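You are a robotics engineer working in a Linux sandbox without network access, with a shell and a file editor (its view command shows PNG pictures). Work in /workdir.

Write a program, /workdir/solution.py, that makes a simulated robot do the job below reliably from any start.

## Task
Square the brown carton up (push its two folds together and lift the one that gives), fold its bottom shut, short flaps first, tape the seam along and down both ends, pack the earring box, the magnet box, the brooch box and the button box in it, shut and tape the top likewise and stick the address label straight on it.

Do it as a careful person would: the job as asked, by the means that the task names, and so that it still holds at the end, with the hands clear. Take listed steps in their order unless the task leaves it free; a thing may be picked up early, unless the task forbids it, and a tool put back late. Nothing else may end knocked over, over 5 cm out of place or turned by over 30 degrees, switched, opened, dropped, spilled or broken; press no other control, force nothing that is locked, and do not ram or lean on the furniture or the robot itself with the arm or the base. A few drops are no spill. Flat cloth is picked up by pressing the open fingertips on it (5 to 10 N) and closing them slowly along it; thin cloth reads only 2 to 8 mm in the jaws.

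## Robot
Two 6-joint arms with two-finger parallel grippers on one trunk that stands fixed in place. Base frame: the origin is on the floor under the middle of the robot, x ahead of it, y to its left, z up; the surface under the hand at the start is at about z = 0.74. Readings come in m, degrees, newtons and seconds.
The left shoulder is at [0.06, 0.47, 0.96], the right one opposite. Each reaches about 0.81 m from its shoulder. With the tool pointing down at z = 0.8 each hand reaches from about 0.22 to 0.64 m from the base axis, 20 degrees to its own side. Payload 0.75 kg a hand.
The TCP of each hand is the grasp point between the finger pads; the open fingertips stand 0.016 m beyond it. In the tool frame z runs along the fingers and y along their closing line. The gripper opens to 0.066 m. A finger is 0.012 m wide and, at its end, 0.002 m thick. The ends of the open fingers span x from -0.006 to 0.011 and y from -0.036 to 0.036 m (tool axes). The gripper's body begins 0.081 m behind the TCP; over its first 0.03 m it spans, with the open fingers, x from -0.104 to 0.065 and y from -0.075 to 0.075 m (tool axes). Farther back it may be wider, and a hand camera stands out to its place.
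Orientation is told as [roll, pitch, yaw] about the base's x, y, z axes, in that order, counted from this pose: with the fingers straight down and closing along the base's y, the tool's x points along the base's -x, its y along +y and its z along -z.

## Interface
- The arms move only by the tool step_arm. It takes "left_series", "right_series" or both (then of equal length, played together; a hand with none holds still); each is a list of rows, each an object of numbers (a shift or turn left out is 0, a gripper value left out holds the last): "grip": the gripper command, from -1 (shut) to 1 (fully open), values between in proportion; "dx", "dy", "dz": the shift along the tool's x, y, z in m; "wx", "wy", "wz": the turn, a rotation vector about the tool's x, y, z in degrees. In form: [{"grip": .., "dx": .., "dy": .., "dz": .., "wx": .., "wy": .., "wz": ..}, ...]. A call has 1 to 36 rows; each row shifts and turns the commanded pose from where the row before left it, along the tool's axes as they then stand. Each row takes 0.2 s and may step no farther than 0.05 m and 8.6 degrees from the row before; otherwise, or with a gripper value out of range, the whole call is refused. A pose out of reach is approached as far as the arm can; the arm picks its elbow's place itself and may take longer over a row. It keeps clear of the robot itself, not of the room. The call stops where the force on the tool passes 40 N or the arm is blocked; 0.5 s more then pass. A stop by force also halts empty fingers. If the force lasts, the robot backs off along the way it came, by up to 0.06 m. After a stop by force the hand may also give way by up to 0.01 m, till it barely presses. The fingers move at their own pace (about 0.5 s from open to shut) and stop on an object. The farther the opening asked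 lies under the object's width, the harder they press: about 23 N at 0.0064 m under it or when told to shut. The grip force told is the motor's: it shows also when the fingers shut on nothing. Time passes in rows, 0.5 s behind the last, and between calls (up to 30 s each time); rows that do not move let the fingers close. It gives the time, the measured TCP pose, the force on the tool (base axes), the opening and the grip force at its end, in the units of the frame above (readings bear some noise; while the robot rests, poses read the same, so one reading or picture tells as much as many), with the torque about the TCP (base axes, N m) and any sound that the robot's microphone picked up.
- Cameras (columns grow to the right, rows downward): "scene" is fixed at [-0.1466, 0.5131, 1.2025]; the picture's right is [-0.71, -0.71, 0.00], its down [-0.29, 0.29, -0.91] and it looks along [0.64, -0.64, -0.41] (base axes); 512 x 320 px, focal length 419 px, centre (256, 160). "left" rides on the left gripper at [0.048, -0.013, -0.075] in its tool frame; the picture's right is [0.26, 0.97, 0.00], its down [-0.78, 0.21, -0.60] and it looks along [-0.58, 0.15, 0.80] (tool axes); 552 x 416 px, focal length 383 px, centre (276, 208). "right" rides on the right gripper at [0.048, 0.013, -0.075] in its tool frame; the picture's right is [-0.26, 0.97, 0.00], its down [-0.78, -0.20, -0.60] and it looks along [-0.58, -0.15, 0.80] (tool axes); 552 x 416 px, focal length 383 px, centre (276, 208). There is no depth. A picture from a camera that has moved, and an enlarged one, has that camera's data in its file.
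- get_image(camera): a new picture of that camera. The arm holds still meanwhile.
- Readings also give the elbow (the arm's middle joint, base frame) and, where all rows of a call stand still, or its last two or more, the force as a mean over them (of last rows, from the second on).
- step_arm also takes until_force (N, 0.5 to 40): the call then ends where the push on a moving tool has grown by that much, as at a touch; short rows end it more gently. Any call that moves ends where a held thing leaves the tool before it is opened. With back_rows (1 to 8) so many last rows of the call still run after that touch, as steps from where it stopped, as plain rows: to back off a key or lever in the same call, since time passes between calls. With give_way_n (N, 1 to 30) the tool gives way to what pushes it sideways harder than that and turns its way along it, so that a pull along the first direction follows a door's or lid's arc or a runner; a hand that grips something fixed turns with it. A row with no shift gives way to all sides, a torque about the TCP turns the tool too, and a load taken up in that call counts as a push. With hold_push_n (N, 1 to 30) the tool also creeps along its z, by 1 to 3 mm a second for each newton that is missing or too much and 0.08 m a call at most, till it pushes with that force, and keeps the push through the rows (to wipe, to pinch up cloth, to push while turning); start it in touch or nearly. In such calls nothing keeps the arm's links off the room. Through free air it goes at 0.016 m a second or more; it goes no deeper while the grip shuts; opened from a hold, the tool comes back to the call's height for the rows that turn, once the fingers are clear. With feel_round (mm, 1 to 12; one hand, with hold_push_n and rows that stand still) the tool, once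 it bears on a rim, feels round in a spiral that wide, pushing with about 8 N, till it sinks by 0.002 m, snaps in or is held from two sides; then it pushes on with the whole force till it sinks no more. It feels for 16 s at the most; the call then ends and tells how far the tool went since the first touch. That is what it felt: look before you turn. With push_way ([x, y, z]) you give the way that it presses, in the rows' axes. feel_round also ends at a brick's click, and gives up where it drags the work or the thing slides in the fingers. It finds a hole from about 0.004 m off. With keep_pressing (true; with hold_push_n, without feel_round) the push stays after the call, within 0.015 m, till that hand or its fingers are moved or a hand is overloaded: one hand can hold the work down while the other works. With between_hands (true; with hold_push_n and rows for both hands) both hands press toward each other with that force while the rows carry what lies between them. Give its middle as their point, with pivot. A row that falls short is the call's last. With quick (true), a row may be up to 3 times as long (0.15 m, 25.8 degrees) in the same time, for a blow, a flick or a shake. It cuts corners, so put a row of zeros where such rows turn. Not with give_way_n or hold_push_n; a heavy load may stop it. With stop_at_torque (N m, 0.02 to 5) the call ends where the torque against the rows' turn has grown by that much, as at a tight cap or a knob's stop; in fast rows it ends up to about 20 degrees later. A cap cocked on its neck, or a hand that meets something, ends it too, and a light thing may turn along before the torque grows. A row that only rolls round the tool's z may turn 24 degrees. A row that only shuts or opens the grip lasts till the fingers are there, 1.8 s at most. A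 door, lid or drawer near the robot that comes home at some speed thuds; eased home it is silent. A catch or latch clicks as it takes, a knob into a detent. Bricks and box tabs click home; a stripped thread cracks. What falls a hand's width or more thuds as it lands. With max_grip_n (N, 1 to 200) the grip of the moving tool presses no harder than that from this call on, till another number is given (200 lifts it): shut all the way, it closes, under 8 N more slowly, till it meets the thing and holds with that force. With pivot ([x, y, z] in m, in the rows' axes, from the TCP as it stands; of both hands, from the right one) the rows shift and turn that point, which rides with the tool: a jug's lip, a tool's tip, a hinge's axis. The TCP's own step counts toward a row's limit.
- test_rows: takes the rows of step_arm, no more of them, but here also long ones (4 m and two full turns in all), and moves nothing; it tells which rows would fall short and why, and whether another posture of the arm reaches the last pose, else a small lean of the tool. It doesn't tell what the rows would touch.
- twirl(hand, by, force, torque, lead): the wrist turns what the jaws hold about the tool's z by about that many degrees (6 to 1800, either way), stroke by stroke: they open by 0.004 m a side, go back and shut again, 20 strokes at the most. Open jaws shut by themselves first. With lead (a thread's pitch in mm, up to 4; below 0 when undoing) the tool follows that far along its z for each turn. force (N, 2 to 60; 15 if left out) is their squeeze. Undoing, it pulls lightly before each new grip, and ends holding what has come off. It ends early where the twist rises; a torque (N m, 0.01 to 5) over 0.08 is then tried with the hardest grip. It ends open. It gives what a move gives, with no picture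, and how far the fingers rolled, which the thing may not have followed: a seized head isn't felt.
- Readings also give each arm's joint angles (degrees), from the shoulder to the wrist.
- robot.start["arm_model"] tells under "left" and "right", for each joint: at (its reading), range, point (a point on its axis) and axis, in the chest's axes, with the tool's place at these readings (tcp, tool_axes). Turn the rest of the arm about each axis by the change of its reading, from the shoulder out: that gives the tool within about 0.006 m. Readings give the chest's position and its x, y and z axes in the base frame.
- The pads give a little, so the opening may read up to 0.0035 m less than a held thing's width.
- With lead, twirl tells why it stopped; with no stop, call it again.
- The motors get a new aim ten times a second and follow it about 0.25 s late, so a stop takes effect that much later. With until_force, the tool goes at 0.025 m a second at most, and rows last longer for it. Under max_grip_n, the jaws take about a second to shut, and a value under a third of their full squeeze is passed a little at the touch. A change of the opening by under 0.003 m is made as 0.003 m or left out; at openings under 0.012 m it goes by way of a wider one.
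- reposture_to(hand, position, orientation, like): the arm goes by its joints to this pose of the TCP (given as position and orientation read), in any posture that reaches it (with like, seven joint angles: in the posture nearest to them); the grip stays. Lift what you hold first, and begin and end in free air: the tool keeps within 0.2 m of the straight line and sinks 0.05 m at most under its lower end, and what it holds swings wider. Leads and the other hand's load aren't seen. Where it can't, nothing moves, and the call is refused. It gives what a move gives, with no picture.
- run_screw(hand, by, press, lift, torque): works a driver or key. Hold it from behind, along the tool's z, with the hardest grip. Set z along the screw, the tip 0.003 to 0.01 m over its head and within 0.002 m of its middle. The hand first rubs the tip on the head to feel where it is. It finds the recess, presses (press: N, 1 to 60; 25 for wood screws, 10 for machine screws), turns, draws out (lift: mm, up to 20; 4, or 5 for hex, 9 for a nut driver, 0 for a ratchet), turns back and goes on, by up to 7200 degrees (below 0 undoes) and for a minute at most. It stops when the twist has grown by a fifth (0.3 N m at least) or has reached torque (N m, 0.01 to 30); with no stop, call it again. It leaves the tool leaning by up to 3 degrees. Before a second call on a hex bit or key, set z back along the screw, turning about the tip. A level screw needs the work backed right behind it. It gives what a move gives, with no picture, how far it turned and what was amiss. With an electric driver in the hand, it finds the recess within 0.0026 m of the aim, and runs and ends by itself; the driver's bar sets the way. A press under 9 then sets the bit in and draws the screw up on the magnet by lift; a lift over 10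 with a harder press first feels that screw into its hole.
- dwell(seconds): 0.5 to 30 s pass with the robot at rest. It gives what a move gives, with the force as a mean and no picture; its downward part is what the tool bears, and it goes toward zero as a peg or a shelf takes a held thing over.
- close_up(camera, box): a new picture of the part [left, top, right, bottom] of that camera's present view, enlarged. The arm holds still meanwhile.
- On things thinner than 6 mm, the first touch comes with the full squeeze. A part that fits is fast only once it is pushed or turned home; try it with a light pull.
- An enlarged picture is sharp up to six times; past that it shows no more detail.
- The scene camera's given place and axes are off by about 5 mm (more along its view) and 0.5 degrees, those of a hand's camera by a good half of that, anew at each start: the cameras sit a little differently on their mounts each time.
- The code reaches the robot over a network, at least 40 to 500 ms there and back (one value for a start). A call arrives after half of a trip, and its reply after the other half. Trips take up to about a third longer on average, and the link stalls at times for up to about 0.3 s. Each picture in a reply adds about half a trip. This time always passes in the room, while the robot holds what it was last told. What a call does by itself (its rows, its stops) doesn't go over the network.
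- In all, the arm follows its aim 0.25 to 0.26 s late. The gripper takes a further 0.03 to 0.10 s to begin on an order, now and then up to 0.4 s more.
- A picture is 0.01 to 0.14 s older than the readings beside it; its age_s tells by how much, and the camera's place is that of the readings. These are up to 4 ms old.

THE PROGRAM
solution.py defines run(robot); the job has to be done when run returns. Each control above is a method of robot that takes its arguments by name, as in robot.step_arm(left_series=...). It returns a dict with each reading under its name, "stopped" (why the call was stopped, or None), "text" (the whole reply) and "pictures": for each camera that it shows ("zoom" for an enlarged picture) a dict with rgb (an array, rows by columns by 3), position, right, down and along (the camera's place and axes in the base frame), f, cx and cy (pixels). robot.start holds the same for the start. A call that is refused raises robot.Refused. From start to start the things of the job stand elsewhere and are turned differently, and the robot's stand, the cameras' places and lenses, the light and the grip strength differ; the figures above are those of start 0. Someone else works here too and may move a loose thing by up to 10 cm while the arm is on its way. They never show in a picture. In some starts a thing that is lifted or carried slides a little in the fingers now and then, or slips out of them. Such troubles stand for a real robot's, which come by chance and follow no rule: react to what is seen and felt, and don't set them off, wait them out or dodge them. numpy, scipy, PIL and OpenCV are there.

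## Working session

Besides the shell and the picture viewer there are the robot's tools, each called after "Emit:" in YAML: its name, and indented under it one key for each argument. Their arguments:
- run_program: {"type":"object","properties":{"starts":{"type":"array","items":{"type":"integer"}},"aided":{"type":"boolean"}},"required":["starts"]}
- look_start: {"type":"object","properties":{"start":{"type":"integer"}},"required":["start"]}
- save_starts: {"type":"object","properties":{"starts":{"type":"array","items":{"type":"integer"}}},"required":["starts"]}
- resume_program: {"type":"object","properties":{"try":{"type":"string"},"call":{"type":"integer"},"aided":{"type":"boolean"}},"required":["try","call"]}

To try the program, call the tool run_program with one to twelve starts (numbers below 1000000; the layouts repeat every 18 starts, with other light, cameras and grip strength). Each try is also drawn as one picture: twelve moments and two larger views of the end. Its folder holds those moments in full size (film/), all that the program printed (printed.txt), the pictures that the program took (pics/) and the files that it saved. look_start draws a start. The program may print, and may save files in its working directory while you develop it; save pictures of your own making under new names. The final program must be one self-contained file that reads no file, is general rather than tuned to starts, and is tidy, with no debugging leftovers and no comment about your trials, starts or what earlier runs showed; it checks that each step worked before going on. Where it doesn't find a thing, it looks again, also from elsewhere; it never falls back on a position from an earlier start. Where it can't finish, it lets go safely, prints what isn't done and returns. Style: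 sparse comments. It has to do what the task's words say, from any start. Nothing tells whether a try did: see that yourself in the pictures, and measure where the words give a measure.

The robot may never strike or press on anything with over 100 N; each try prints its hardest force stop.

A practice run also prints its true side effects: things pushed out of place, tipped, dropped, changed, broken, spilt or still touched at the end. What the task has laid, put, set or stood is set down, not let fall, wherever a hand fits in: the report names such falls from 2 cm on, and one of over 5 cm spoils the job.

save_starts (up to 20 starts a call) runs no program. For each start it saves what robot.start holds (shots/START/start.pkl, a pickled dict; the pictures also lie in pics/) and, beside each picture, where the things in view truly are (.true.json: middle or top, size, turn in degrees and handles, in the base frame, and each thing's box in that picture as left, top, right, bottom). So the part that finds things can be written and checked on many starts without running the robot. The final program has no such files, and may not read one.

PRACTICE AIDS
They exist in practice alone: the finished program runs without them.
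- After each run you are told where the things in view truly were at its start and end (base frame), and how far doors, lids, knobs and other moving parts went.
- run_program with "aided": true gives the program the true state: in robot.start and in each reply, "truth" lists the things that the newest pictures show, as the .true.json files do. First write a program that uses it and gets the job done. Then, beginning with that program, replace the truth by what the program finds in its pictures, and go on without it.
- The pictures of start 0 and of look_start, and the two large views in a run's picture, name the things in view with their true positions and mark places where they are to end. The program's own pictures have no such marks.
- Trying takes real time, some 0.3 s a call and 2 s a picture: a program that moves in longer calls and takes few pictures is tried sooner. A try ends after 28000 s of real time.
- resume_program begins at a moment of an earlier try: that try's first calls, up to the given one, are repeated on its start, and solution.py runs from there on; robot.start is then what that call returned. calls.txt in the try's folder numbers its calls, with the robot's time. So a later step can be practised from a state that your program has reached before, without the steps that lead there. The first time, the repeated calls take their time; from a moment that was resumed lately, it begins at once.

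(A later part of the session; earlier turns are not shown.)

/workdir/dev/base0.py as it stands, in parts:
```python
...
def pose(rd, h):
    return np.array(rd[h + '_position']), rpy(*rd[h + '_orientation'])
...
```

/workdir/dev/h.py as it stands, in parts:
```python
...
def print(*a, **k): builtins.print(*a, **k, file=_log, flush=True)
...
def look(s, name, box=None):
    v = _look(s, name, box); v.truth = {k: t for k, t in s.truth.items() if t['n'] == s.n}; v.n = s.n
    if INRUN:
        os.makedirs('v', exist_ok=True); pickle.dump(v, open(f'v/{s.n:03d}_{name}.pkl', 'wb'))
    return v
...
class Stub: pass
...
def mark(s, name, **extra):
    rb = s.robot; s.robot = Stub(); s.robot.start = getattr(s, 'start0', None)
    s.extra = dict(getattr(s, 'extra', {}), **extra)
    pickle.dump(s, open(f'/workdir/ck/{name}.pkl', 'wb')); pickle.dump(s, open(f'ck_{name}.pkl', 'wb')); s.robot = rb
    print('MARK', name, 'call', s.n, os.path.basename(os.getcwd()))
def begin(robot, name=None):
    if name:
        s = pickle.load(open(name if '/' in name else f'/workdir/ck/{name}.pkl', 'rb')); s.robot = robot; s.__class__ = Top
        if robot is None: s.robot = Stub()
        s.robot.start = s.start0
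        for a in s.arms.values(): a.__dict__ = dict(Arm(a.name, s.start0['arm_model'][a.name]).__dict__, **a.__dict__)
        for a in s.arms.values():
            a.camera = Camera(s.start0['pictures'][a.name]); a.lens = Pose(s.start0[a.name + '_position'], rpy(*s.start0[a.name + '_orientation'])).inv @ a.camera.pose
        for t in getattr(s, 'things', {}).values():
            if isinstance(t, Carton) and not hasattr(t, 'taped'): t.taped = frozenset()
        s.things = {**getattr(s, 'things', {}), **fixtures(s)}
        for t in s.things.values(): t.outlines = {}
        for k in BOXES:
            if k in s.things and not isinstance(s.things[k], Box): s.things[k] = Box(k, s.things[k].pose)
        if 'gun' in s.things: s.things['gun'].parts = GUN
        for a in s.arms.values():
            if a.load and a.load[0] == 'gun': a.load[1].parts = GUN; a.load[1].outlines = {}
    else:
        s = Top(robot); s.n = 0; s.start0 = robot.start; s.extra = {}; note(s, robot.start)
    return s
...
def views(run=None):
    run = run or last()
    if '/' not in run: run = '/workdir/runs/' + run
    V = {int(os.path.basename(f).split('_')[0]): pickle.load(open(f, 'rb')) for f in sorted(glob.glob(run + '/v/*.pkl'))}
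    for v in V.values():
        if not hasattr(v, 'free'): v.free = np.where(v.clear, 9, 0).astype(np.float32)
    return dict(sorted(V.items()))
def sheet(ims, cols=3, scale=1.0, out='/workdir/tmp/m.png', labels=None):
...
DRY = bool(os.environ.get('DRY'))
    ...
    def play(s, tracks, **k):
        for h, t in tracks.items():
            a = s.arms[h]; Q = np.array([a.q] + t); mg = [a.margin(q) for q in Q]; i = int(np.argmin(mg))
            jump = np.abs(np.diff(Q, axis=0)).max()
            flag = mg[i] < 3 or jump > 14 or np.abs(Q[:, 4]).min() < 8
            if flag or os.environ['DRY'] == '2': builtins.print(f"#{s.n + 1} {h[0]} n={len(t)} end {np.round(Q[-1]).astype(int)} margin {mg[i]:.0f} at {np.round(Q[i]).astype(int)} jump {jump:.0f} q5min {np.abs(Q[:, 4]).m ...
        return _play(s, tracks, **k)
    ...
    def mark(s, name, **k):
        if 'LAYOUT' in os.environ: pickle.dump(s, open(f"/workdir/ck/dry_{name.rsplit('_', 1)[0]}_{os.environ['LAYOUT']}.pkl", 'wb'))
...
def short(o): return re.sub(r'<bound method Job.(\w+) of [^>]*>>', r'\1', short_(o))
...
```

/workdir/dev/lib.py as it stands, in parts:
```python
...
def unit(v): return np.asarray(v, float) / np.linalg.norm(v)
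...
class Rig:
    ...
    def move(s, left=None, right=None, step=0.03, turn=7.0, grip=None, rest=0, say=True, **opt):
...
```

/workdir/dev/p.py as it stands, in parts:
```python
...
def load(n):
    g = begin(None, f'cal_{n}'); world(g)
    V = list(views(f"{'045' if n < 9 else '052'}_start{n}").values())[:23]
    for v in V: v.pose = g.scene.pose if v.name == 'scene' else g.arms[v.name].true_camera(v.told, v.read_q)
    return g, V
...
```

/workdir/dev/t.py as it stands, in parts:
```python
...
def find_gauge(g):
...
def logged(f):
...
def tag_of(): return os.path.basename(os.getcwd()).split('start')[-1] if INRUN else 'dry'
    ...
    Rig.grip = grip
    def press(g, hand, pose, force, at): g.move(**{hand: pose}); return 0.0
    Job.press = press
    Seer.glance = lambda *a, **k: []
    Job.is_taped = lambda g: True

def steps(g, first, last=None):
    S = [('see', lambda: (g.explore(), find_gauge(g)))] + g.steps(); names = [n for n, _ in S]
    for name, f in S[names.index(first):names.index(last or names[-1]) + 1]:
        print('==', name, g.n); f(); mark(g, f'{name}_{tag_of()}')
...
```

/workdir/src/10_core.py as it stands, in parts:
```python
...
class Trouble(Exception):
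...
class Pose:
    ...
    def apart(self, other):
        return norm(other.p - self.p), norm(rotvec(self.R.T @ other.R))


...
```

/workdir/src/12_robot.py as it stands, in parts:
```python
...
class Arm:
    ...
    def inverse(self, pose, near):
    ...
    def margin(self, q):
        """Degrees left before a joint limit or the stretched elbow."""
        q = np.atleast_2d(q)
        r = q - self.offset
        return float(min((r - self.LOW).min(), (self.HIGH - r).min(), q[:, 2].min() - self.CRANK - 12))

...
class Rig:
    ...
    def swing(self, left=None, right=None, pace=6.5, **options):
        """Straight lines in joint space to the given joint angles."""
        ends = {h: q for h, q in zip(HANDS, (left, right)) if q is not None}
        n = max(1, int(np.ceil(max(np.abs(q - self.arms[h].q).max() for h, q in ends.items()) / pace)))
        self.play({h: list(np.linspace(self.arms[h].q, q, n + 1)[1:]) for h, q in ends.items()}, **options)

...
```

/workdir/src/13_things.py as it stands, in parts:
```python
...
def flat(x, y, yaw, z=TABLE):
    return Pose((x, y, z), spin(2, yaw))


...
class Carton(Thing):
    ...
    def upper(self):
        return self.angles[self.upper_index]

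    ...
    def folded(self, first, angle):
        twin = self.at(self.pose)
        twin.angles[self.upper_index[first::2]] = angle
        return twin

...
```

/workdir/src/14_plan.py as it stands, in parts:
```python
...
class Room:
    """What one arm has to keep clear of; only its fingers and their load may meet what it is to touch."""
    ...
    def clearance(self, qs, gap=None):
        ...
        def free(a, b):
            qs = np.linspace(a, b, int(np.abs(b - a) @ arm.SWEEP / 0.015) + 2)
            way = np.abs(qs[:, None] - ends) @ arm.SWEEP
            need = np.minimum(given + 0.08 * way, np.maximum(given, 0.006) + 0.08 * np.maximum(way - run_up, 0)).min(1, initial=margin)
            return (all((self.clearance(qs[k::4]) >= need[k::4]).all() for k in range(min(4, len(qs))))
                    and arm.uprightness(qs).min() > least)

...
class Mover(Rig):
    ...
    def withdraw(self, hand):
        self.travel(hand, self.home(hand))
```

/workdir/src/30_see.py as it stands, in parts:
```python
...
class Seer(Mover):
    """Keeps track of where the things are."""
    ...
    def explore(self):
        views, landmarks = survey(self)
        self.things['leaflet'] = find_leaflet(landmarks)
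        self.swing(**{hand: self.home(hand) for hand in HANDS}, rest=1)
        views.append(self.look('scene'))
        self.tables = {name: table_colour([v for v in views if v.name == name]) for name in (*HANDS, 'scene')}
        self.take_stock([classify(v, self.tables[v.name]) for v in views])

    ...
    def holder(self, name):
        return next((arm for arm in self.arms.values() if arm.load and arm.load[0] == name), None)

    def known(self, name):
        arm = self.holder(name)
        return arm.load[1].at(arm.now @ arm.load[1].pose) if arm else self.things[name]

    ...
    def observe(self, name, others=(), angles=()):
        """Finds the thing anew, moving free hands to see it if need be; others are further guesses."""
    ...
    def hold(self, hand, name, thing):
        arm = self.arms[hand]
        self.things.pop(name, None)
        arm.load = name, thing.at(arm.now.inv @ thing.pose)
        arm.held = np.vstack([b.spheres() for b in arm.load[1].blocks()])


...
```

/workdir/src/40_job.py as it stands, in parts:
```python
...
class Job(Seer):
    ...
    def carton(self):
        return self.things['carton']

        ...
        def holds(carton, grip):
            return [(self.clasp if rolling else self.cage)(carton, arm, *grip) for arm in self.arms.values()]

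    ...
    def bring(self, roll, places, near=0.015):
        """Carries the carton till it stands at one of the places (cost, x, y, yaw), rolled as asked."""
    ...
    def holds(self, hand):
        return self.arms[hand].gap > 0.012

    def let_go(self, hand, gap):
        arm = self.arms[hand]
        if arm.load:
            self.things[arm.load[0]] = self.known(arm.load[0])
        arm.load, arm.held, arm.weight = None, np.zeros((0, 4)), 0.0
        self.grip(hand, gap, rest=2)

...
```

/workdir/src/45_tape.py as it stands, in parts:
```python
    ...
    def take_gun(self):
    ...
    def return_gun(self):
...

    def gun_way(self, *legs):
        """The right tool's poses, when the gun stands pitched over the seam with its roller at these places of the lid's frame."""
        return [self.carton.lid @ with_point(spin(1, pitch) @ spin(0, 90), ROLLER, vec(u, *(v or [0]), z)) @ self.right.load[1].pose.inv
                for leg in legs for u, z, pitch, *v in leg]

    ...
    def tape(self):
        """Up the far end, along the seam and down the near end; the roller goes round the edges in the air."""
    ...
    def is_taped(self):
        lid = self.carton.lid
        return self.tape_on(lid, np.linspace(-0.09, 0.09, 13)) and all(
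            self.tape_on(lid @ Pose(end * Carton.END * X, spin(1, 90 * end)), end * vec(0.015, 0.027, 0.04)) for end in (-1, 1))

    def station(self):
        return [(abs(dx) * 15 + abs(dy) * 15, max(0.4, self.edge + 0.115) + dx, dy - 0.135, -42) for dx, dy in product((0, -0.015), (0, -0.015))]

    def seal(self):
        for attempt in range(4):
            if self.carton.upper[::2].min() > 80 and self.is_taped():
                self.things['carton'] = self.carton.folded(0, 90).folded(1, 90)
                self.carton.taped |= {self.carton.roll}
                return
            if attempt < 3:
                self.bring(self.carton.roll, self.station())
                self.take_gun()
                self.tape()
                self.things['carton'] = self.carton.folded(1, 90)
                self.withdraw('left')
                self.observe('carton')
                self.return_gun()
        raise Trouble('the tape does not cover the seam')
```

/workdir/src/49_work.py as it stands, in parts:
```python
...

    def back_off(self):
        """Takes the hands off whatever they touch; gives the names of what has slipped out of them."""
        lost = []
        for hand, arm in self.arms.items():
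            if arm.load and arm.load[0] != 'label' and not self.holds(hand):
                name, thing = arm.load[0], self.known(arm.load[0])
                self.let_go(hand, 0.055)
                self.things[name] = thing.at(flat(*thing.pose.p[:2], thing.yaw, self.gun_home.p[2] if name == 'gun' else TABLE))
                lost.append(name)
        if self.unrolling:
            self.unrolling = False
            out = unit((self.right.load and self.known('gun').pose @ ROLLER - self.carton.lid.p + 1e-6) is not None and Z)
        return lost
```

```bash
cd /workdir; python3 - <<'E'
s=open('src/49_work.py').read()
s=s[:s.index("    def back_off(self):")]
s+='''    def back_off(self, hand):
        """Takes the hand off whatever it touches; tape that is being laid is drawn out till it tears."""
        arm, room = self.arms[hand], Room(self, hand)
        if self.unrolling and self.holder('gun') is arm:
            u, _, z = self.carton.lid.inv @ self.known('gun').pose @ ROLLER
            out = arm.now + self.carton.lid.R[:, 0] * np.sign(u) * 0.025 * (z < 0.005)
            self.move(right=[out, out + 0.15 * Z], step=0.008, rest=1)
        elif room.clearance(arm.q)[0] < 0.02:
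            ways = [Z] if arm.load or self.steadied else [unit(up * Z - arm.now.R[:, 2]) for up in (0.4, 0.1, 9)]
            goals = [arm.inverse(arm.now + 0.04 * way, arm.q) for way in ways]
            self.swing(**{hand: max(goals, key=lambda q: min(room.clearance(q)[0], arm.margin(q) / 100, 0.01))}, pace=2, rest=1)

    def find_load(self, hand):
        """Checks that the hand still has what it held, and else looks where that has fallen."""
        name, thing = self.arms[hand].load[0], self.known(self.arms[hand].load[0])
        if name == 'label':
            if not self.succeeds(self.observe, name):
                self.let_go(hand, 0.022)
                del self.things[name]
        elif not self.holds(hand):
            self.let_go(hand, 0.055)
            self.things[name] = thing.at(flat(*thing.pose.p[:2], thing.yaw, self.gun_home.p[2] if name == 'gun' else TABLE))
            (self.find_box if name in BOXES else self.observe)(name)

    def succeeds(self, action, *arguments, **more):
        try:
            action(*arguments, **more)
            return True
        except Exception as trouble:
            print(f'{action.__name__}: {trouble}')
            return False

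    def recover(self):
        """Frees the hands, finds anew what they may have moved and puts down what they hold."""
        for hand in HANDS[::-1]:
            self.succeeds(self.back_off, hand)
        self.steadied = self.unrolling = False
        for hand, arm in self.arms.items():
            self.succeeds(self.find_load if arm.load else self.withdraw, hand)
        if 'carton' in self.things:
            self.succeeds(self.observe, 'carton', angles=[k for k in self.carton.upper_index if self.carton.play[k] > 10])
        for hand, arm in self.arms.items():
            if arm.load and arm.load[0] in BOXES:
                self.succeeds(self.put_by, hand)
        if self.holder('gun'):
            self.succeeds(self.return_gun)

    def work(self):
        """Gives the names of the steps that are not done."""
        steps, failures = self.steps(), 0
        while steps and failures < 4:
            if self.succeeds(steps[0][1]):
                steps, failures = steps[1:], 0
            else:
                failures += 1
                self.recover()
        if self.holder('label'):
            self.succeeds(self.return_label)
        for hand in HANDS:
            self.succeeds(self.withdraw, hand)
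        return [name for name, _ in steps]


def run(robot):
    undone = Job(robot).work()
    print('Not done: ' + ', '.join(undone) if undone else 'The carton is packed, taped and labelled.')
'''
open('src/49_work.py','w').write(s)
s=open('src/45_tape.py').read()
s=s[:s.index("    def seal(self):")]
s+='''    def seal(self):
        roll = self.carton.roll
        done = self.carton.upper[::2].min() > 65 and self.is_taped()
        if not done:
            self.bring(roll, self.station())
            self.take_gun()
            self.tape()
        self.things['carton'] = self.carton.folded(0, 90).folded(1, 90)
        self.carton.taped |= {roll}
        try:
            self.withdraw('left')
            self.observe('carton')
            self.stow_gun()
            done = done or self.is_taped()
        finally:
            self.carton.taped -= {roll} if not done else set()
        if not done:
            raise Trouble('the tape does not cover the seam')
'''
s=s.replace('''    def gun_way(self, *legs):''','''    def stow_gun(self):
        for attempt in range(3):
            if not self.right.load:
                shift, angle = self.things['gun'].pose.apart(self.gun_home)
                if shift < 0.04 and angle < 24:
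                    return
                self.take_gun()
            self.return_gun()
        raise Trouble('the tape gun does not come to lie where it was')

    def gun_way(self, *legs):''')
open('src/45_tape.py','w').write(s)
s=open('dev/t.py').read()
s=s.replace("""    S = [('see', lambda: (g.explore(), find_gauge(g)))] + g.steps(); names = [n for n, _ in S]""","""    S = list(zip(NAMES, [f for _, f in g.steps()])); names = NAMES""")
s=s.replace("def steps(g, first","""NAMES = 'see clear stand shut seal turn fill shut2 seal2 label'.split()
_stock = Seer.take_stock
def stock(g, v): _stock(g, v); find_gauge(g)
Seer.take_stock = stock
_steps = Job.steps
def marked(g):
    def wrap_(name, f):
        def step(): print('==', name, g.n, g.reading['clock'], time.strftime('%H:%M')); f(); mark(g, f'{name}_{tag_of()}')
        step.__name__ = name
        return step
    return [(n, wrap_(k, f)) for k, (n, f) in zip(NAMES, _steps(g))][NAMES.index(getattr(g, 'first', 'see')):]
def whole(g, first='see'):
    g.first = first; Job.steps = marked; print('UNDONE', g.work(), g.n, g.reading['clock'], time.strftime('%H:%M'))
def succeeds(g, action, *a, **k):
    try: action(*a, **k); return True
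    except Exception as e:
        print('TROUBLE', g.n, action.__name__, repr(e)); import traceback
        print('      at', ' > '.join(f.name for f in traceback.extract_tb(e.__traceback__) if f.filename == 'm.py'))
        if not isinstance(e, Trouble): print(traceback.format_exc()[-900:])
        g.troubles = getattr(g, 'troubles', 0) + 1
        if g.troubles < 4 and not DRY: mark(g, f'trouble{g.troubles}_{tag_of()}')
        return False
Job.succeeds = succeeds
def told(f):
    def w(g, *a, **k): r = f(g, *a, **k); print(f'   {f.__name__}{short(a)} -> {r} #{g.n}'); return r
    return w
if DRY: Seer.review = lambda g: None; Seer.contains = lambda g, n: g.carton.lid.apart(g.things[n].pose)[0] < 0.12; Seer.check_grip = lambda g, n: None
else:
    Seer.contains = told(Seer.contains); Seer.follow = told(Seer.follow); Seer.check_grip = logged(Seer.check_grip)
def steps(g, first""")
s=s.replace("    Job.is_taped = lambda g: True","    Job.is_taped = lambda g: g.carton.roll in g.carton.taped")
open('dev/t.py','w').write(s)
s=open('dev/h.py').read()
s=s.replace("        s.robot.start = s.start0\n","        s.robot.start = s.start0\n        if robot is None: s.robot.Refused = KeyError\n        s.__dict__ = dict(steadied=False, unrolling=False, stacks={1: 0.0, -1: 0.0}) | s.__dict__\n")
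s=s.replace("""        os.makedirs('v', exist_ok=True); pickle.dump(v, open(f'v/{s.n:03d}_{name}.pkl', 'wb'))""","""        os.makedirs('v', exist_ok=True); w = copy.copy(v); w.free = w.free.astype(np.float16); pickle.dump(w, open(f'v/{s.n:03d}_{name}.pkl', 'wb'))""")
s=s.replace("        if not hasattr(v, 'free'): v.free = np.where(v.clear, 9, 0).astype(np.float32)\n","        v.free = v.free.astype(np.float32) if hasattr(v, 'free') else np.where(v.clear, 9, 0).astype(np.float32)\n")
s=s.replace("pickle.dump(s, open(f'/workdir/ck/{name}.pkl', 'wb')); pickle.dump(s, open(f'ck_{name}.pkl', 'wb')); s.robot = rb","pickle.dump(s, open(f'/workdir/ck/{name}.pkl', 'wb')); s.robot = rb")
open('dev/h.py','w').write(s)
s=open('dev/all').read()
s=s.replace("names=[k for k,_ in g.steps()]","names=NAMES")
open('dev/all','w').write(s)
E
time dev/all | cut -c1-200
```

```text
0: == seal 154   File "/workdir/dev/t.py", line 133, in steps
    print('==', name, g.n); f(); mark(g, f'{name}_{tag_of()}')
                            ~^^
  File "m.py", line 2057, in seal
    self.tape()
    ~~~~~~~~~^^
  File "m.py", line 2012, in tape
    self.roll(up, -6 * X, 0.007)
    ~~~~~~~~~^^^^^^^^^^^^^^^^^^^
  File "m.py", line 1946, in roll
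    give += max(self.press('right', poses[0] + give * unit(force), force, points[0], 0.003), -0.002)
                ~~~~~~~~~~^^^^^^^^^^^^^^^^^^^^^^^^^^^^^^^^^^^^^^^^^^^^^^^^^^^^^^^^^^^^^^^^^
TypeError: press() takes 5 positional arguments but 6 were given
 (11s)
1: == seal 159   File "/workdir/dev/t.py", line 133, in steps
    print('==', name, g.n); f(); mark(g, f'{name}_{tag_of()}')
                            ~^^
  File "m.py", line 2057, in seal
    self.tape()
    ~~~~~~~~~^^
  File "m.py", line 2012, in tape
    self.roll(up, -6 * X, 0.007)
    ~~~~~~~~~^^^^^^^^^^^^^^^^^^^
  File "m.py", line 1946, in roll
    give += max(self.press('right', poses[0] + give * unit(force), force, points[0], 0.003), -0.002)
                ~~~~~~~~~~^^^^^^^^^^^^^^^^^^^^^^^^^^^^^^^^^^^^^^^^^^^^^^^^^^^^^^^^^^^^^^^^^
TypeError: press() takes 5 positional arguments but 6 were given
 (12s)
2: == seal 142   File "/workdir/dev/t.py", line 133, in steps
    print('==', name, g.n); f(); mark(g, f'{name}_{tag_of()}')
                            ~^^
  File "m.py", line 2057, in seal
    self.tape()
    ~~~~~~~~~^^
  File "m.py", line 2012, in tape
    self.roll(up, -6 * X, 0.007)
    ~~~~~~~~~^^^^^^^^^^^^^^^^^^^
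  File "m.py", line 1946, in roll
    give += max(self.press('right', poses[0] + give * unit(force), force, points[0], 0.003), -0.002)
                ~~~~~~~~~~^^^^^^^^^^^^^^^^^^^^^^^^^^^^^^^^^^^^^^^^^^^^^^^^^^^^^^^^^^^^^^^^^
TypeError: press() takes 5 positional arguments but 6 were given
 (16s)
3: == seal 124   File "/workdir/dev/t.py", line 133, in steps
    print('==', name, g.n); f(); mark(g, f'{name}_{tag_of()}')
                            ~^^
  File "m.py", line 2057, in seal
    self.tape()
    ~~~~~~~~~^^
  File "m.py", line 2012, in tape
    self.roll(up, -6 * X, 0.007)
    ~~~~~~~~~^^^^^^^^^^^^^^^^^^^
  File "m.py", line 1946, in roll
    give += max(self.press('right', poses[0] + give * unit(force), force, points[0], 0.003), -0.002)
                ~~~~~~~~~~^^^^^^^^^^^^^^^^^^^^^^^^^^^^^^^^^^^^^^^^^^^^^^^^^^^^^^^^^^^^^^^^^
TypeError: press() takes 5 positional arguments but 6 were given
 (12s)
4: == seal 141   File "/workdir/dev/t.py", line 133, in steps
    print('==', name, g.n); f(); mark(g, f'{name}_{tag_of()}')
                            ~^^
  File "m.py", line 2057, in seal
    self.tape()
    ~~~~~~~~~^^
  File "m.py", line 2012, in tape
    self.roll(up, -6 * X, 0.007)
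    ~~~~~~~~~^^^^^^^^^^^^^^^^^^^
  File "m.py", line 1946, in roll
    give += max(self.press('right', poses[0] + give * unit(force), force, points[0], 0.003), -0.002)
                ~~~~~~~~~~^^^^^^^^^^^^^^^^^^^^^^^^^^^^^^^^^^^^^^^^^^^^^^^^^^^^^^^^^^^^^^^^^
TypeError: press() takes 5 positional arguments but 6 were given
 (12s)
5: == seal 112   File "/workdir/dev/t.py", line 133, in steps
    print('==', name, g.n); f(); mark(g, f'{name}_{tag_of()}')
                            ~^^
  File "m.py", line 2057, in seal
    self.tape()
    ~~~~~~~~~^^
  File "m.py", line 2012, in tape
    self.roll(up, -6 * X, 0.007)
    ~~~~~~~~~^^^^^^^^^^^^^^^^^^^
  File "m.py", line 1946, in roll
    give += max(self.press('right', poses[0] + give * unit(force), force, points[0], 0.003), -0.002)
                ~~~~~~~~~~^^^^^^^^^^^^^^^^^^^^^^^^^^^^^^^^^^^^^^^^^^^^^^^^^^^^^^^^^^^^^^^^^
TypeError: press() takes 5 positional arguments but 6 were given
 (6s)
6: == seal 172   File "/workdir/dev/t.py", line 133, in steps
    print('==', name, g.n); f(); mark(g, f'{name}_{tag_of()}')
                            ~^^
  File "m.py", line 2057, in seal
    self.tape()
    ~~~~~~~~~^^
  File "m.py", line 2012, in tape
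    self.roll(up, -6 * X, 0.007)
    ~~~~~~~~~^^^^^^^^^^^^^^^^^^^
  File "m.py", line 1946, in roll
    give += max(self.press('right', poses[0] + give * unit(force), force, points[0], 0.003), -0.002)
                ~~~~~~~~~~^^^^^^^^^^^^^^^^^^^^^^^^^^^^^^^^^^^^^^^^^^^^^^^^^^^^^^^^^^^^^^^^^
TypeError: press() takes 5 positional arguments but 6 were given
 (15s)
7: == seal 162   File "/workdir/dev/t.py", line 133, in steps
    print('==', name, g.n); f(); mark(g, f'{name}_{tag_of()}')
                            ~^^
  File "m.py", line 2057, in seal
    self.tape()
    ~~~~~~~~~^^
  File "m.py", line 2012, in tape
    self.roll(up, -6 * X, 0.007)
    ~~~~~~~~~^^^^^^^^^^^^^^^^^^^
  File "m.py", line 1946, in roll
    give += max(self.press('right', poses[0] + give * unit(force), force, points[0], 0.003), -0.002)
                ~~~~~~~~~~^^^^^^^^^^^^^^^^^^^^^^^^^^^^^^^^^^^^^^^^^^^^^^^^^^^^^^^^^^^^^^^^^
TypeError: press() takes 5 positional arguments but 6 were given
 (12s)
8: == seal 118   File "/workdir/dev/t.py", line 133, in steps
    print('==', name, g.n); f(); mark(g, f'{name}_{tag_of()}')
                            ~^^
  File "m.py", line 2057, in seal
    self.tape()
    ~~~~~~~~~^^
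  File "m.py", line 2012, in tape
    self.roll(up, -6 * X, 0.007)
    ~~~~~~~~~^^^^^^^^^^^^^^^^^^^
  File "m.py", line 1946, in roll
    give += max(self.press('right', poses[0] + give * unit(force), force, points[0], 0.003), -0.002)
                ~~~~~~~~~~^^^^^^^^^^^^^^^^^^^^^^^^^^^^^^^^^^^^^^^^^^^^^^^^^^^^^^^^^^^^^^^^^
TypeError: press() takes 5 positional arguments but 6 were given
 (7s)
9: == seal 156   File "/workdir/dev/t.py", line 133, in steps
    print('==', name, g.n); f(); mark(g, f'{name}_{tag_of()}')
                            ~^^
  File "m.py", line 2057, in seal
    self.tape()
    ~~~~~~~~~^^
  File "m.py", line 2012, in tape
    self.roll(up, -6 * X, 0.007)
    ~~~~~~~~~^^^^^^^^^^^^^^^^^^^
  File "m.py", line 1946, in roll
    give += max(self.press('right', poses[0] + give * unit(force), force, points[0], 0.003), -0.002)
                ~~~~~~~~~~^^^^^^^^^^^^^^^^^^^^^^^^^^^^^^^^^^^^^^^^^^^^^^^^^^^^^^^^^^^^^^^^^
TypeError: press() takes 5 positional arguments but 6 were given
 (19s)
10: == seal 163   File "/workdir/dev/t.py", line 133, in steps
    print('==', name, g.n); f(); mark(g, f'{name}_{tag_of()}')
                            ~^^
  File "m.py", line 2057, in seal
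    self.tape()
    ~~~~~~~~~^^
  File "m.py", line 2012, in tape
    self.roll(up, -6 * X, 0.007)
    ~~~~~~~~~^^^^^^^^^^^^^^^^^^^
  File "m.py", line 1946, in roll
    give += max(self.press('right', poses[0] + give * unit(force), force, points[0], 0.003), -0.002)
                ~~~~~~~~~~^^^^^^^^^^^^^^^^^^^^^^^^^^^^^^^^^^^^^^^^^^^^^^^^^^^^^^^^^^^^^^^^^
TypeError: press() takes 5 positional arguments but 6 were given
 (11s)
11: == seal 157   File "/workdir/dev/t.py", line 133, in steps
    print('==', name, g.n); f(); mark(g, f'{name}_{tag_of()}')
                            ~^^
  File "m.py", line 2057, in seal
    self.tape()
    ~~~~~~~~~^^
  File "m.py", line 2012, in tape
    self.roll(up, -6 * X, 0.007)
    ~~~~~~~~~^^^^^^^^^^^^^^^^^^^
  File "m.py", line 1946, in roll
    give += max(self.press('right', poses[0] + give * unit(force), force, points[0], 0.003), -0.002)
                ~~~~~~~~~~^^^^^^^^^^^^^^^^^^^^^^^^^^^^^^^^^^^^^^^^^^^^^^^^^^^^^^^^^^^^^^^^^
TypeError: press() takes 5 positional arguments but 6 were given
 (12s)
12: == seal 151   File "/workdir/dev/t.py", line 133, in steps
    print('==', name, g.n); f(); mark(g, f'{name}_{tag_of()}')
                            ~^^
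  File "m.py", line 2057, in seal
    self.tape()
    ~~~~~~~~~^^
  File "m.py", line 2012, in tape
    self.roll(up, -6 * X, 0.007)
    ~~~~~~~~~^^^^^^^^^^^^^^^^^^^
  File "m.py", line 1946, in roll
    give += max(self.press('right', poses[0] + give * unit(force), force, points[0], 0.003), -0.002)
                ~~~~~~~~~~^^^^^^^^^^^^^^^^^^^^^^^^^^^^^^^^^^^^^^^^^^^^^^^^^^^^^^^^^^^^^^^^^
TypeError: press() takes 5 positional arguments but 6 were given
 (15s)
13: == seal 136   File "/workdir/dev/t.py", line 133, in steps
    print('==', name, g.n); f(); mark(g, f'{name}_{tag_of()}')
                            ~^^
  File "m.py", line 2057, in seal
    self.tape()
    ~~~~~~~~~^^
  File "m.py", line 2012, in tape
    self.roll(up, -6 * X, 0.007)
    ~~~~~~~~~^^^^^^^^^^^^^^^^^^^
  File "m.py", line 1946, in roll
    give += max(self.press('right', poses[0] + give * unit(force), force, points[0], 0.003), -0.002)
                ~~~~~~~~~~^^^^^^^^^^^^^^^^^^^^^^^^^^^^^^^^^^^^^^^^^^^^^^^^^^^^^^^^^^^^^^^^^
TypeError: press() takes 5 positional arguments but 6 were given
 (9s)
14: == seal 163   File "/workdir/dev/t.py", line 133, in steps
    print('==', name, g.n); f(); mark(g, f'{name}_{tag_of()}')
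                            ~^^
  File "m.py", line 2057, in seal
    self.tape()
    ~~~~~~~~~^^
  File "m.py", line 2012, in tape
    self.roll(up, -6 * X, 0.007)
    ~~~~~~~~~^^^^^^^^^^^^^^^^^^^
  File "m.py", line 1946, in roll
    give += max(self.press('right', poses[0] + give * unit(force), force, points[0], 0.003), -0.002)
                ~~~~~~~~~~^^^^^^^^^^^^^^^^^^^^^^^^^^^^^^^^^^^^^^^^^^^^^^^^^^^^^^^^^^^^^^^^^
TypeError: press() takes 5 positional arguments but 6 were given
 (16s)
15: == seal 128   File "/workdir/dev/t.py", line 133, in steps
    print('==', name, g.n); f(); mark(g, f'{name}_{tag_of()}')
                            ~^^
  File "m.py", line 2057, in seal
    self.tape()
    ~~~~~~~~~^^
  File "m.py", line 2012, in tape
    self.roll(up, -6 * X, 0.007)
    ~~~~~~~~~^^^^^^^^^^^^^^^^^^^
  File "m.py", line 1946, in roll
    give += max(self.press('right', poses[0] + give * unit(force), force, points[0], 0.003), -0.002)
                ~~~~~~~~~~^^^^^^^^^^^^^^^^^^^^^^^^^^^^^^^^^^^^^^^^^^^^^^^^^^^^^^^^^^^^^^^^^
TypeError: press() takes 5 positional arguments but 6 were given
 (10s)
16: == seal 107   File "/workdir/dev/t.py", line 133, in steps
    print('==', name, g.n); f(); mark(g, f'{name}_{tag_of()}')
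                            ~^^
  File "m.py", line 2057, in seal
    self.tape()
    ~~~~~~~~~^^
  File "m.py", line 2012, in tape
    self.roll(up, -6 * X, 0.007)
    ~~~~~~~~~^^^^^^^^^^^^^^^^^^^
  File "m.py", line 1946, in roll
    give += max(self.press('right', poses[0] + give * unit(force), force, points[0], 0.003), -0.002)
                ~~~~~~~~~~^^^^^^^^^^^^^^^^^^^^^^^^^^^^^^^^^^^^^^^^^^^^^^^^^^^^^^^^^^^^^^^^^
TypeError: press() takes 5 positional arguments but 6 were given
 (5s)
17: == seal 156   File "/workdir/dev/t.py", line 133, in steps
    print('==', name, g.n); f(); mark(g, f'{name}_{tag_of()}')
                            ~^^
  File "m.py", line 2057, in seal
    self.tape()
    ~~~~~~~~~^^
  File "m.py", line 2012, in tape
    self.roll(up, -6 * X, 0.007)
    ~~~~~~~~~^^^^^^^^^^^^^^^^^^^
  File "m.py", line 1946, in roll
    give += max(self.press('right', poses[0] + give * unit(force), force, points[0], 0.003), -0.002)
                ~~~~~~~~~~^^^^^^^^^^^^^^^^^^^^^^^^^^^^^^^^^^^^^^^^^^^^^^^^^^^^^^^^^^^^^^^^^
TypeError: press() takes 5 positional arguments but 6 were given
 (14s)
real	1m53.052s
user	3m30.854s
sys	0m2.856s
```

```bash
cd /workdir; sed -i 's/def press(g, hand, pose, force, at): g.move/def press(g, hand, pose, force, at, most=0): g.move/' dev/t.py
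python3 - <<'E'
s=open('dev/all').read()
s=s.replace("end=traceback.format_exc()[-600:]","end=traceback.format_exc().strip().split('\\n')[-1][:120]; builtins.print(traceback.format_exc())")
s=s.replace("""        try: steps(g,first_,last_); end='ok'
""","""        try:
            if 'FAULT' in os.environ:
                rng=np.random.default_rng(int(os.environ['FAULT'])*100+n); at=sorted(rng.integers(g.n+3,400,size=3).tolist()); play=Rig.play
                def faulty(s,tracks,**k):
                    if at and s.n>=at[0]:
                        at.pop(0); cut=int(rng.integers(1,len(next(iter(tracks.values())))+1)); play(s,{h:t[:cut] for h,t in tracks.items()},**k)
                        for h in tracks:
                            if s.arms[h].load and s.arms[h].load[0] in BOXES and rng.random()<0.3: s.arms[h].gap=0.0; builtins.print('SLIP')
                        raise Trouble('injected')
                    return play(s,tracks,**k)
                Rig.play=faulty
                try: whole(g,first_)
                finally: Rig.play=play
                L=out.getvalue().split('\\n'); T=[l[8:70]+' @'+L[i+1][9:].replace(' > move > play','').replace(' > travel','').replace(' > enter','')[:60] for i,l in enumerate(L) if l.startswith('TROUBLE') and 'injected' not in l]
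                end='ok' if 'UNDONE []' in out.getvalue() and not T else ('done' if 'UNDONE []' in out.getvalue() else 'UNDONE')+''.join('\\n    '+t for t in T[:3])
            else: steps(g,first_,last_); end='ok'
""")
s=s.replace("os.environ['LAYOUT']=str(n);","os.environ['LAYOUT']=str(n)+'f'*('FAULT' in os.environ);")
s=s.replace("os.environ.get('W',2)","os.environ.get('W',1)")
open('dev/all','w').write(s)
E
dev/all | cut -c1-200 | tr '\n' ';' | cut -c1-1500; echo; grep -n "pack the\|obs\|unm" runs/073_start1/log.txt | sed -n '1,30p' | cut -c1-170
```

```text
0: == label 412 ok (31s);1: == label 426 ok (33s);2: == label 401 ok (29s);3: == label 382 ok (33s);4: == label 398 ok (33s);5: == label 367 ok (24s);6: == label 430 ok (29s);7: == label 420 ok (25s);8: == label 374 ok (21s);9: == label 415 ok (30s);10: == label 423 ok (28s);11: == label 409 ok (20s);12: == label 409 ok (30s);13: == label 394 ok (20s);14: == label 423 ok (29s);15: == label 384 ok (22s);16: == label 364 ok (19s);17: == label 414 ok (29s);

3:   unm #490-492 carton [392,-31,792] yaw -90 roll -180 [87,90,90,90,90,-1,0,1,-1] d4 a0.84/137 s1.7 err [1,-2,-1] -0.1  0s
4:   obs #500-506 carton [391,-33,793] yaw -92 roll -179 [87,90,90,90,90,14,2,-48,1] d78 a0.76/502 s1.3 err [-1,-3,0] -0.0 [-1,0,0,0,0,64,0,1,-1] 2s
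6:   unm #510-512 carton [391,-30,792] yaw -91 roll -179 [88,90,90,90,90,17,3,-48,1] d6 a0.64/176 s1.3 err [0,0,-1] 0.4 [1,0,0,0,0,66,2,1,-1] 0s
7:   obs #513-515 carton [391,-28,793] yaw -91 roll -180 [87,90,90,90,90,-48,2,-43,0] d79 a0.73/181 s1.7 err [-1,2,0] 0.4 [0,0,0,0,0,1,1,6,-1] 1s
9:   unm #518-520 carton [390,-28,793] yaw -91 roll -180 [88,90,90,90,90,-48,2,-43,1] d1 a0.73/159 s1.3 err [-1,2,0] 0.3 [0,0,0,0,0,1,1,7,0] 0s
10:   obs #521-523 carton [390,-28,793] yaw -91 roll -180 [88,90,90,90,90,-48,2,-43,1] d1 a0.73/199 s1.7 err [-1,2,0] 0.3 [0,0,0,0,0,2,1,6,0] 1s
12:   unm #526-528 carton [391,-28,793] yaw -91 roll -180 [88,90,90,90,90,-48,2,-43,1] d1 a0.79/144 s1.6 err [0,2,0] 0.3 [1,0,0,0,0,1,1,6,-1] 0s
13:   obs #534-536 carton [383,32,793] yaw -86 roll -180 [89,90,90,90,90,-41,2,-47,0] d12 a0.79/147 s2.5 err [-1,2,0] 0.2  1s
15:   unm #539-541 earring box [313,329,741] yaw 18 d1 a0.94/58 s1.0 err [1,0,-1] 0.1 0s
16:#545 pack the earring box: [] {l: (16, 6)} 0s
17:   unm #547-549 carton [384,30,794] yaw -86 roll -180 [88,90,90,90,90,-41,3,-45,-1] d3 a0.87/202 s1.1 err [-1,0,1] 0.0  0s
18:   obs #554-559 earring box [434,29,745] yaw -88 d4 a0.88/30 s1.7 err [1,0,-1] -0.1 0s
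20:   unm #561-563 magnet box [274,249,741] yaw 91 d0 a0.94/66 s1.3 err [0,1,0] -0.6 0s
21:#568 pack the magnet box: [] {l: (7, 10)} 0s
22:   unm #571-573 carton [384,29,794] yaw -87 roll -180 [87,90,90,90,90,-41,3,-45,-2] d2 a0.83/203 s1.4 err [-1,1,1] 0.2  0s
23:   obs #578-580 magnet box [352,26,751] yaw 3 d3 a0.73/11 s2.4 err [3,2,5] -0.2 0s
25:   unm #583-585 brooch box [363,251,741] yaw -0 d0 a0.87/59 s1.1 err [0,0,-1] 0.3 0s
26:#589 pack the brooch box: [] {l: (19, 15)} 0s
27:   unm #592-594 carton [384,29,794] yaw -87 roll -180 [88,90,90,90,90,-41,3,-45,-2] d1 a0.86/209 s1.3 err [-1,1,1] 0.1  0s
28:   obs #601-603 brooch box [426,33,773] yaw -177 d1 a0.75/12 s2.4 err [-1,-1,0] -0.3 0s
30:   unm #606-608 button box [448,316,742] yaw -177 d1 a0.88/86 s0.9 err [0,-1,0] -0.5 0s
31:#615 pack the button box: [] {l: (8, 10)} 0s
32:   unm #618-620 carton [384,28,794] yaw -87 roll -180 [88,90,90,90,90,-41,4,-44,-2] d0 a0.84/210 s1.4 err [-1,1,1] 0.1  0s
33:   obs #628-630 button box [352,29,777] yaw 3 d1 a0.82/18 s1.9 err [1,0,1] -1.0 0s
37:   unm #634-636 carton [384,29,793] yaw -87 roll -180 [88,90,90,90,90,-41,2,-44,-2] d2 a0.76/152 s1.4 err [-1,2,0] 0.1  0s
38:   obs #637-639 carton [384,30,793] yaw -87 roll -180 [88,90,90,90,90,-40,1,-41,0] d3 a0.76/151 s1.8 err [-1,2,0] 0.2  0s
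40:   unm #642-644 carton [384,30,793] yaw -86 roll -180 [88,90,90,90,90,-41,1,-41,0] d1 a0.80/148 s1.6 err [-1,3,0] 0.2  0s
41:   obs #651-653 carton [384,-32,793] yaw -88 roll -180 [88,90,90,90,90,-38,2,-42,0] d4 a0.82/151 s2.4 err [0,0,0] 0.1  0s
43:   unm #658-660 carton [385,-33,793] yaw -88 roll -180 [88,90,90,90,90,-39,0,-43,-1] d5 a0.88/161 s1.1 err [0,-1,-1] 0.0  0s
44:   obs #668-670 carton [387,-33,792] yaw -87 roll -180 [87,90,90,90,90,-40,90,-43,93] d5 a0.84/152 s1.6 err [0,-1,0] 0.2  0s
```

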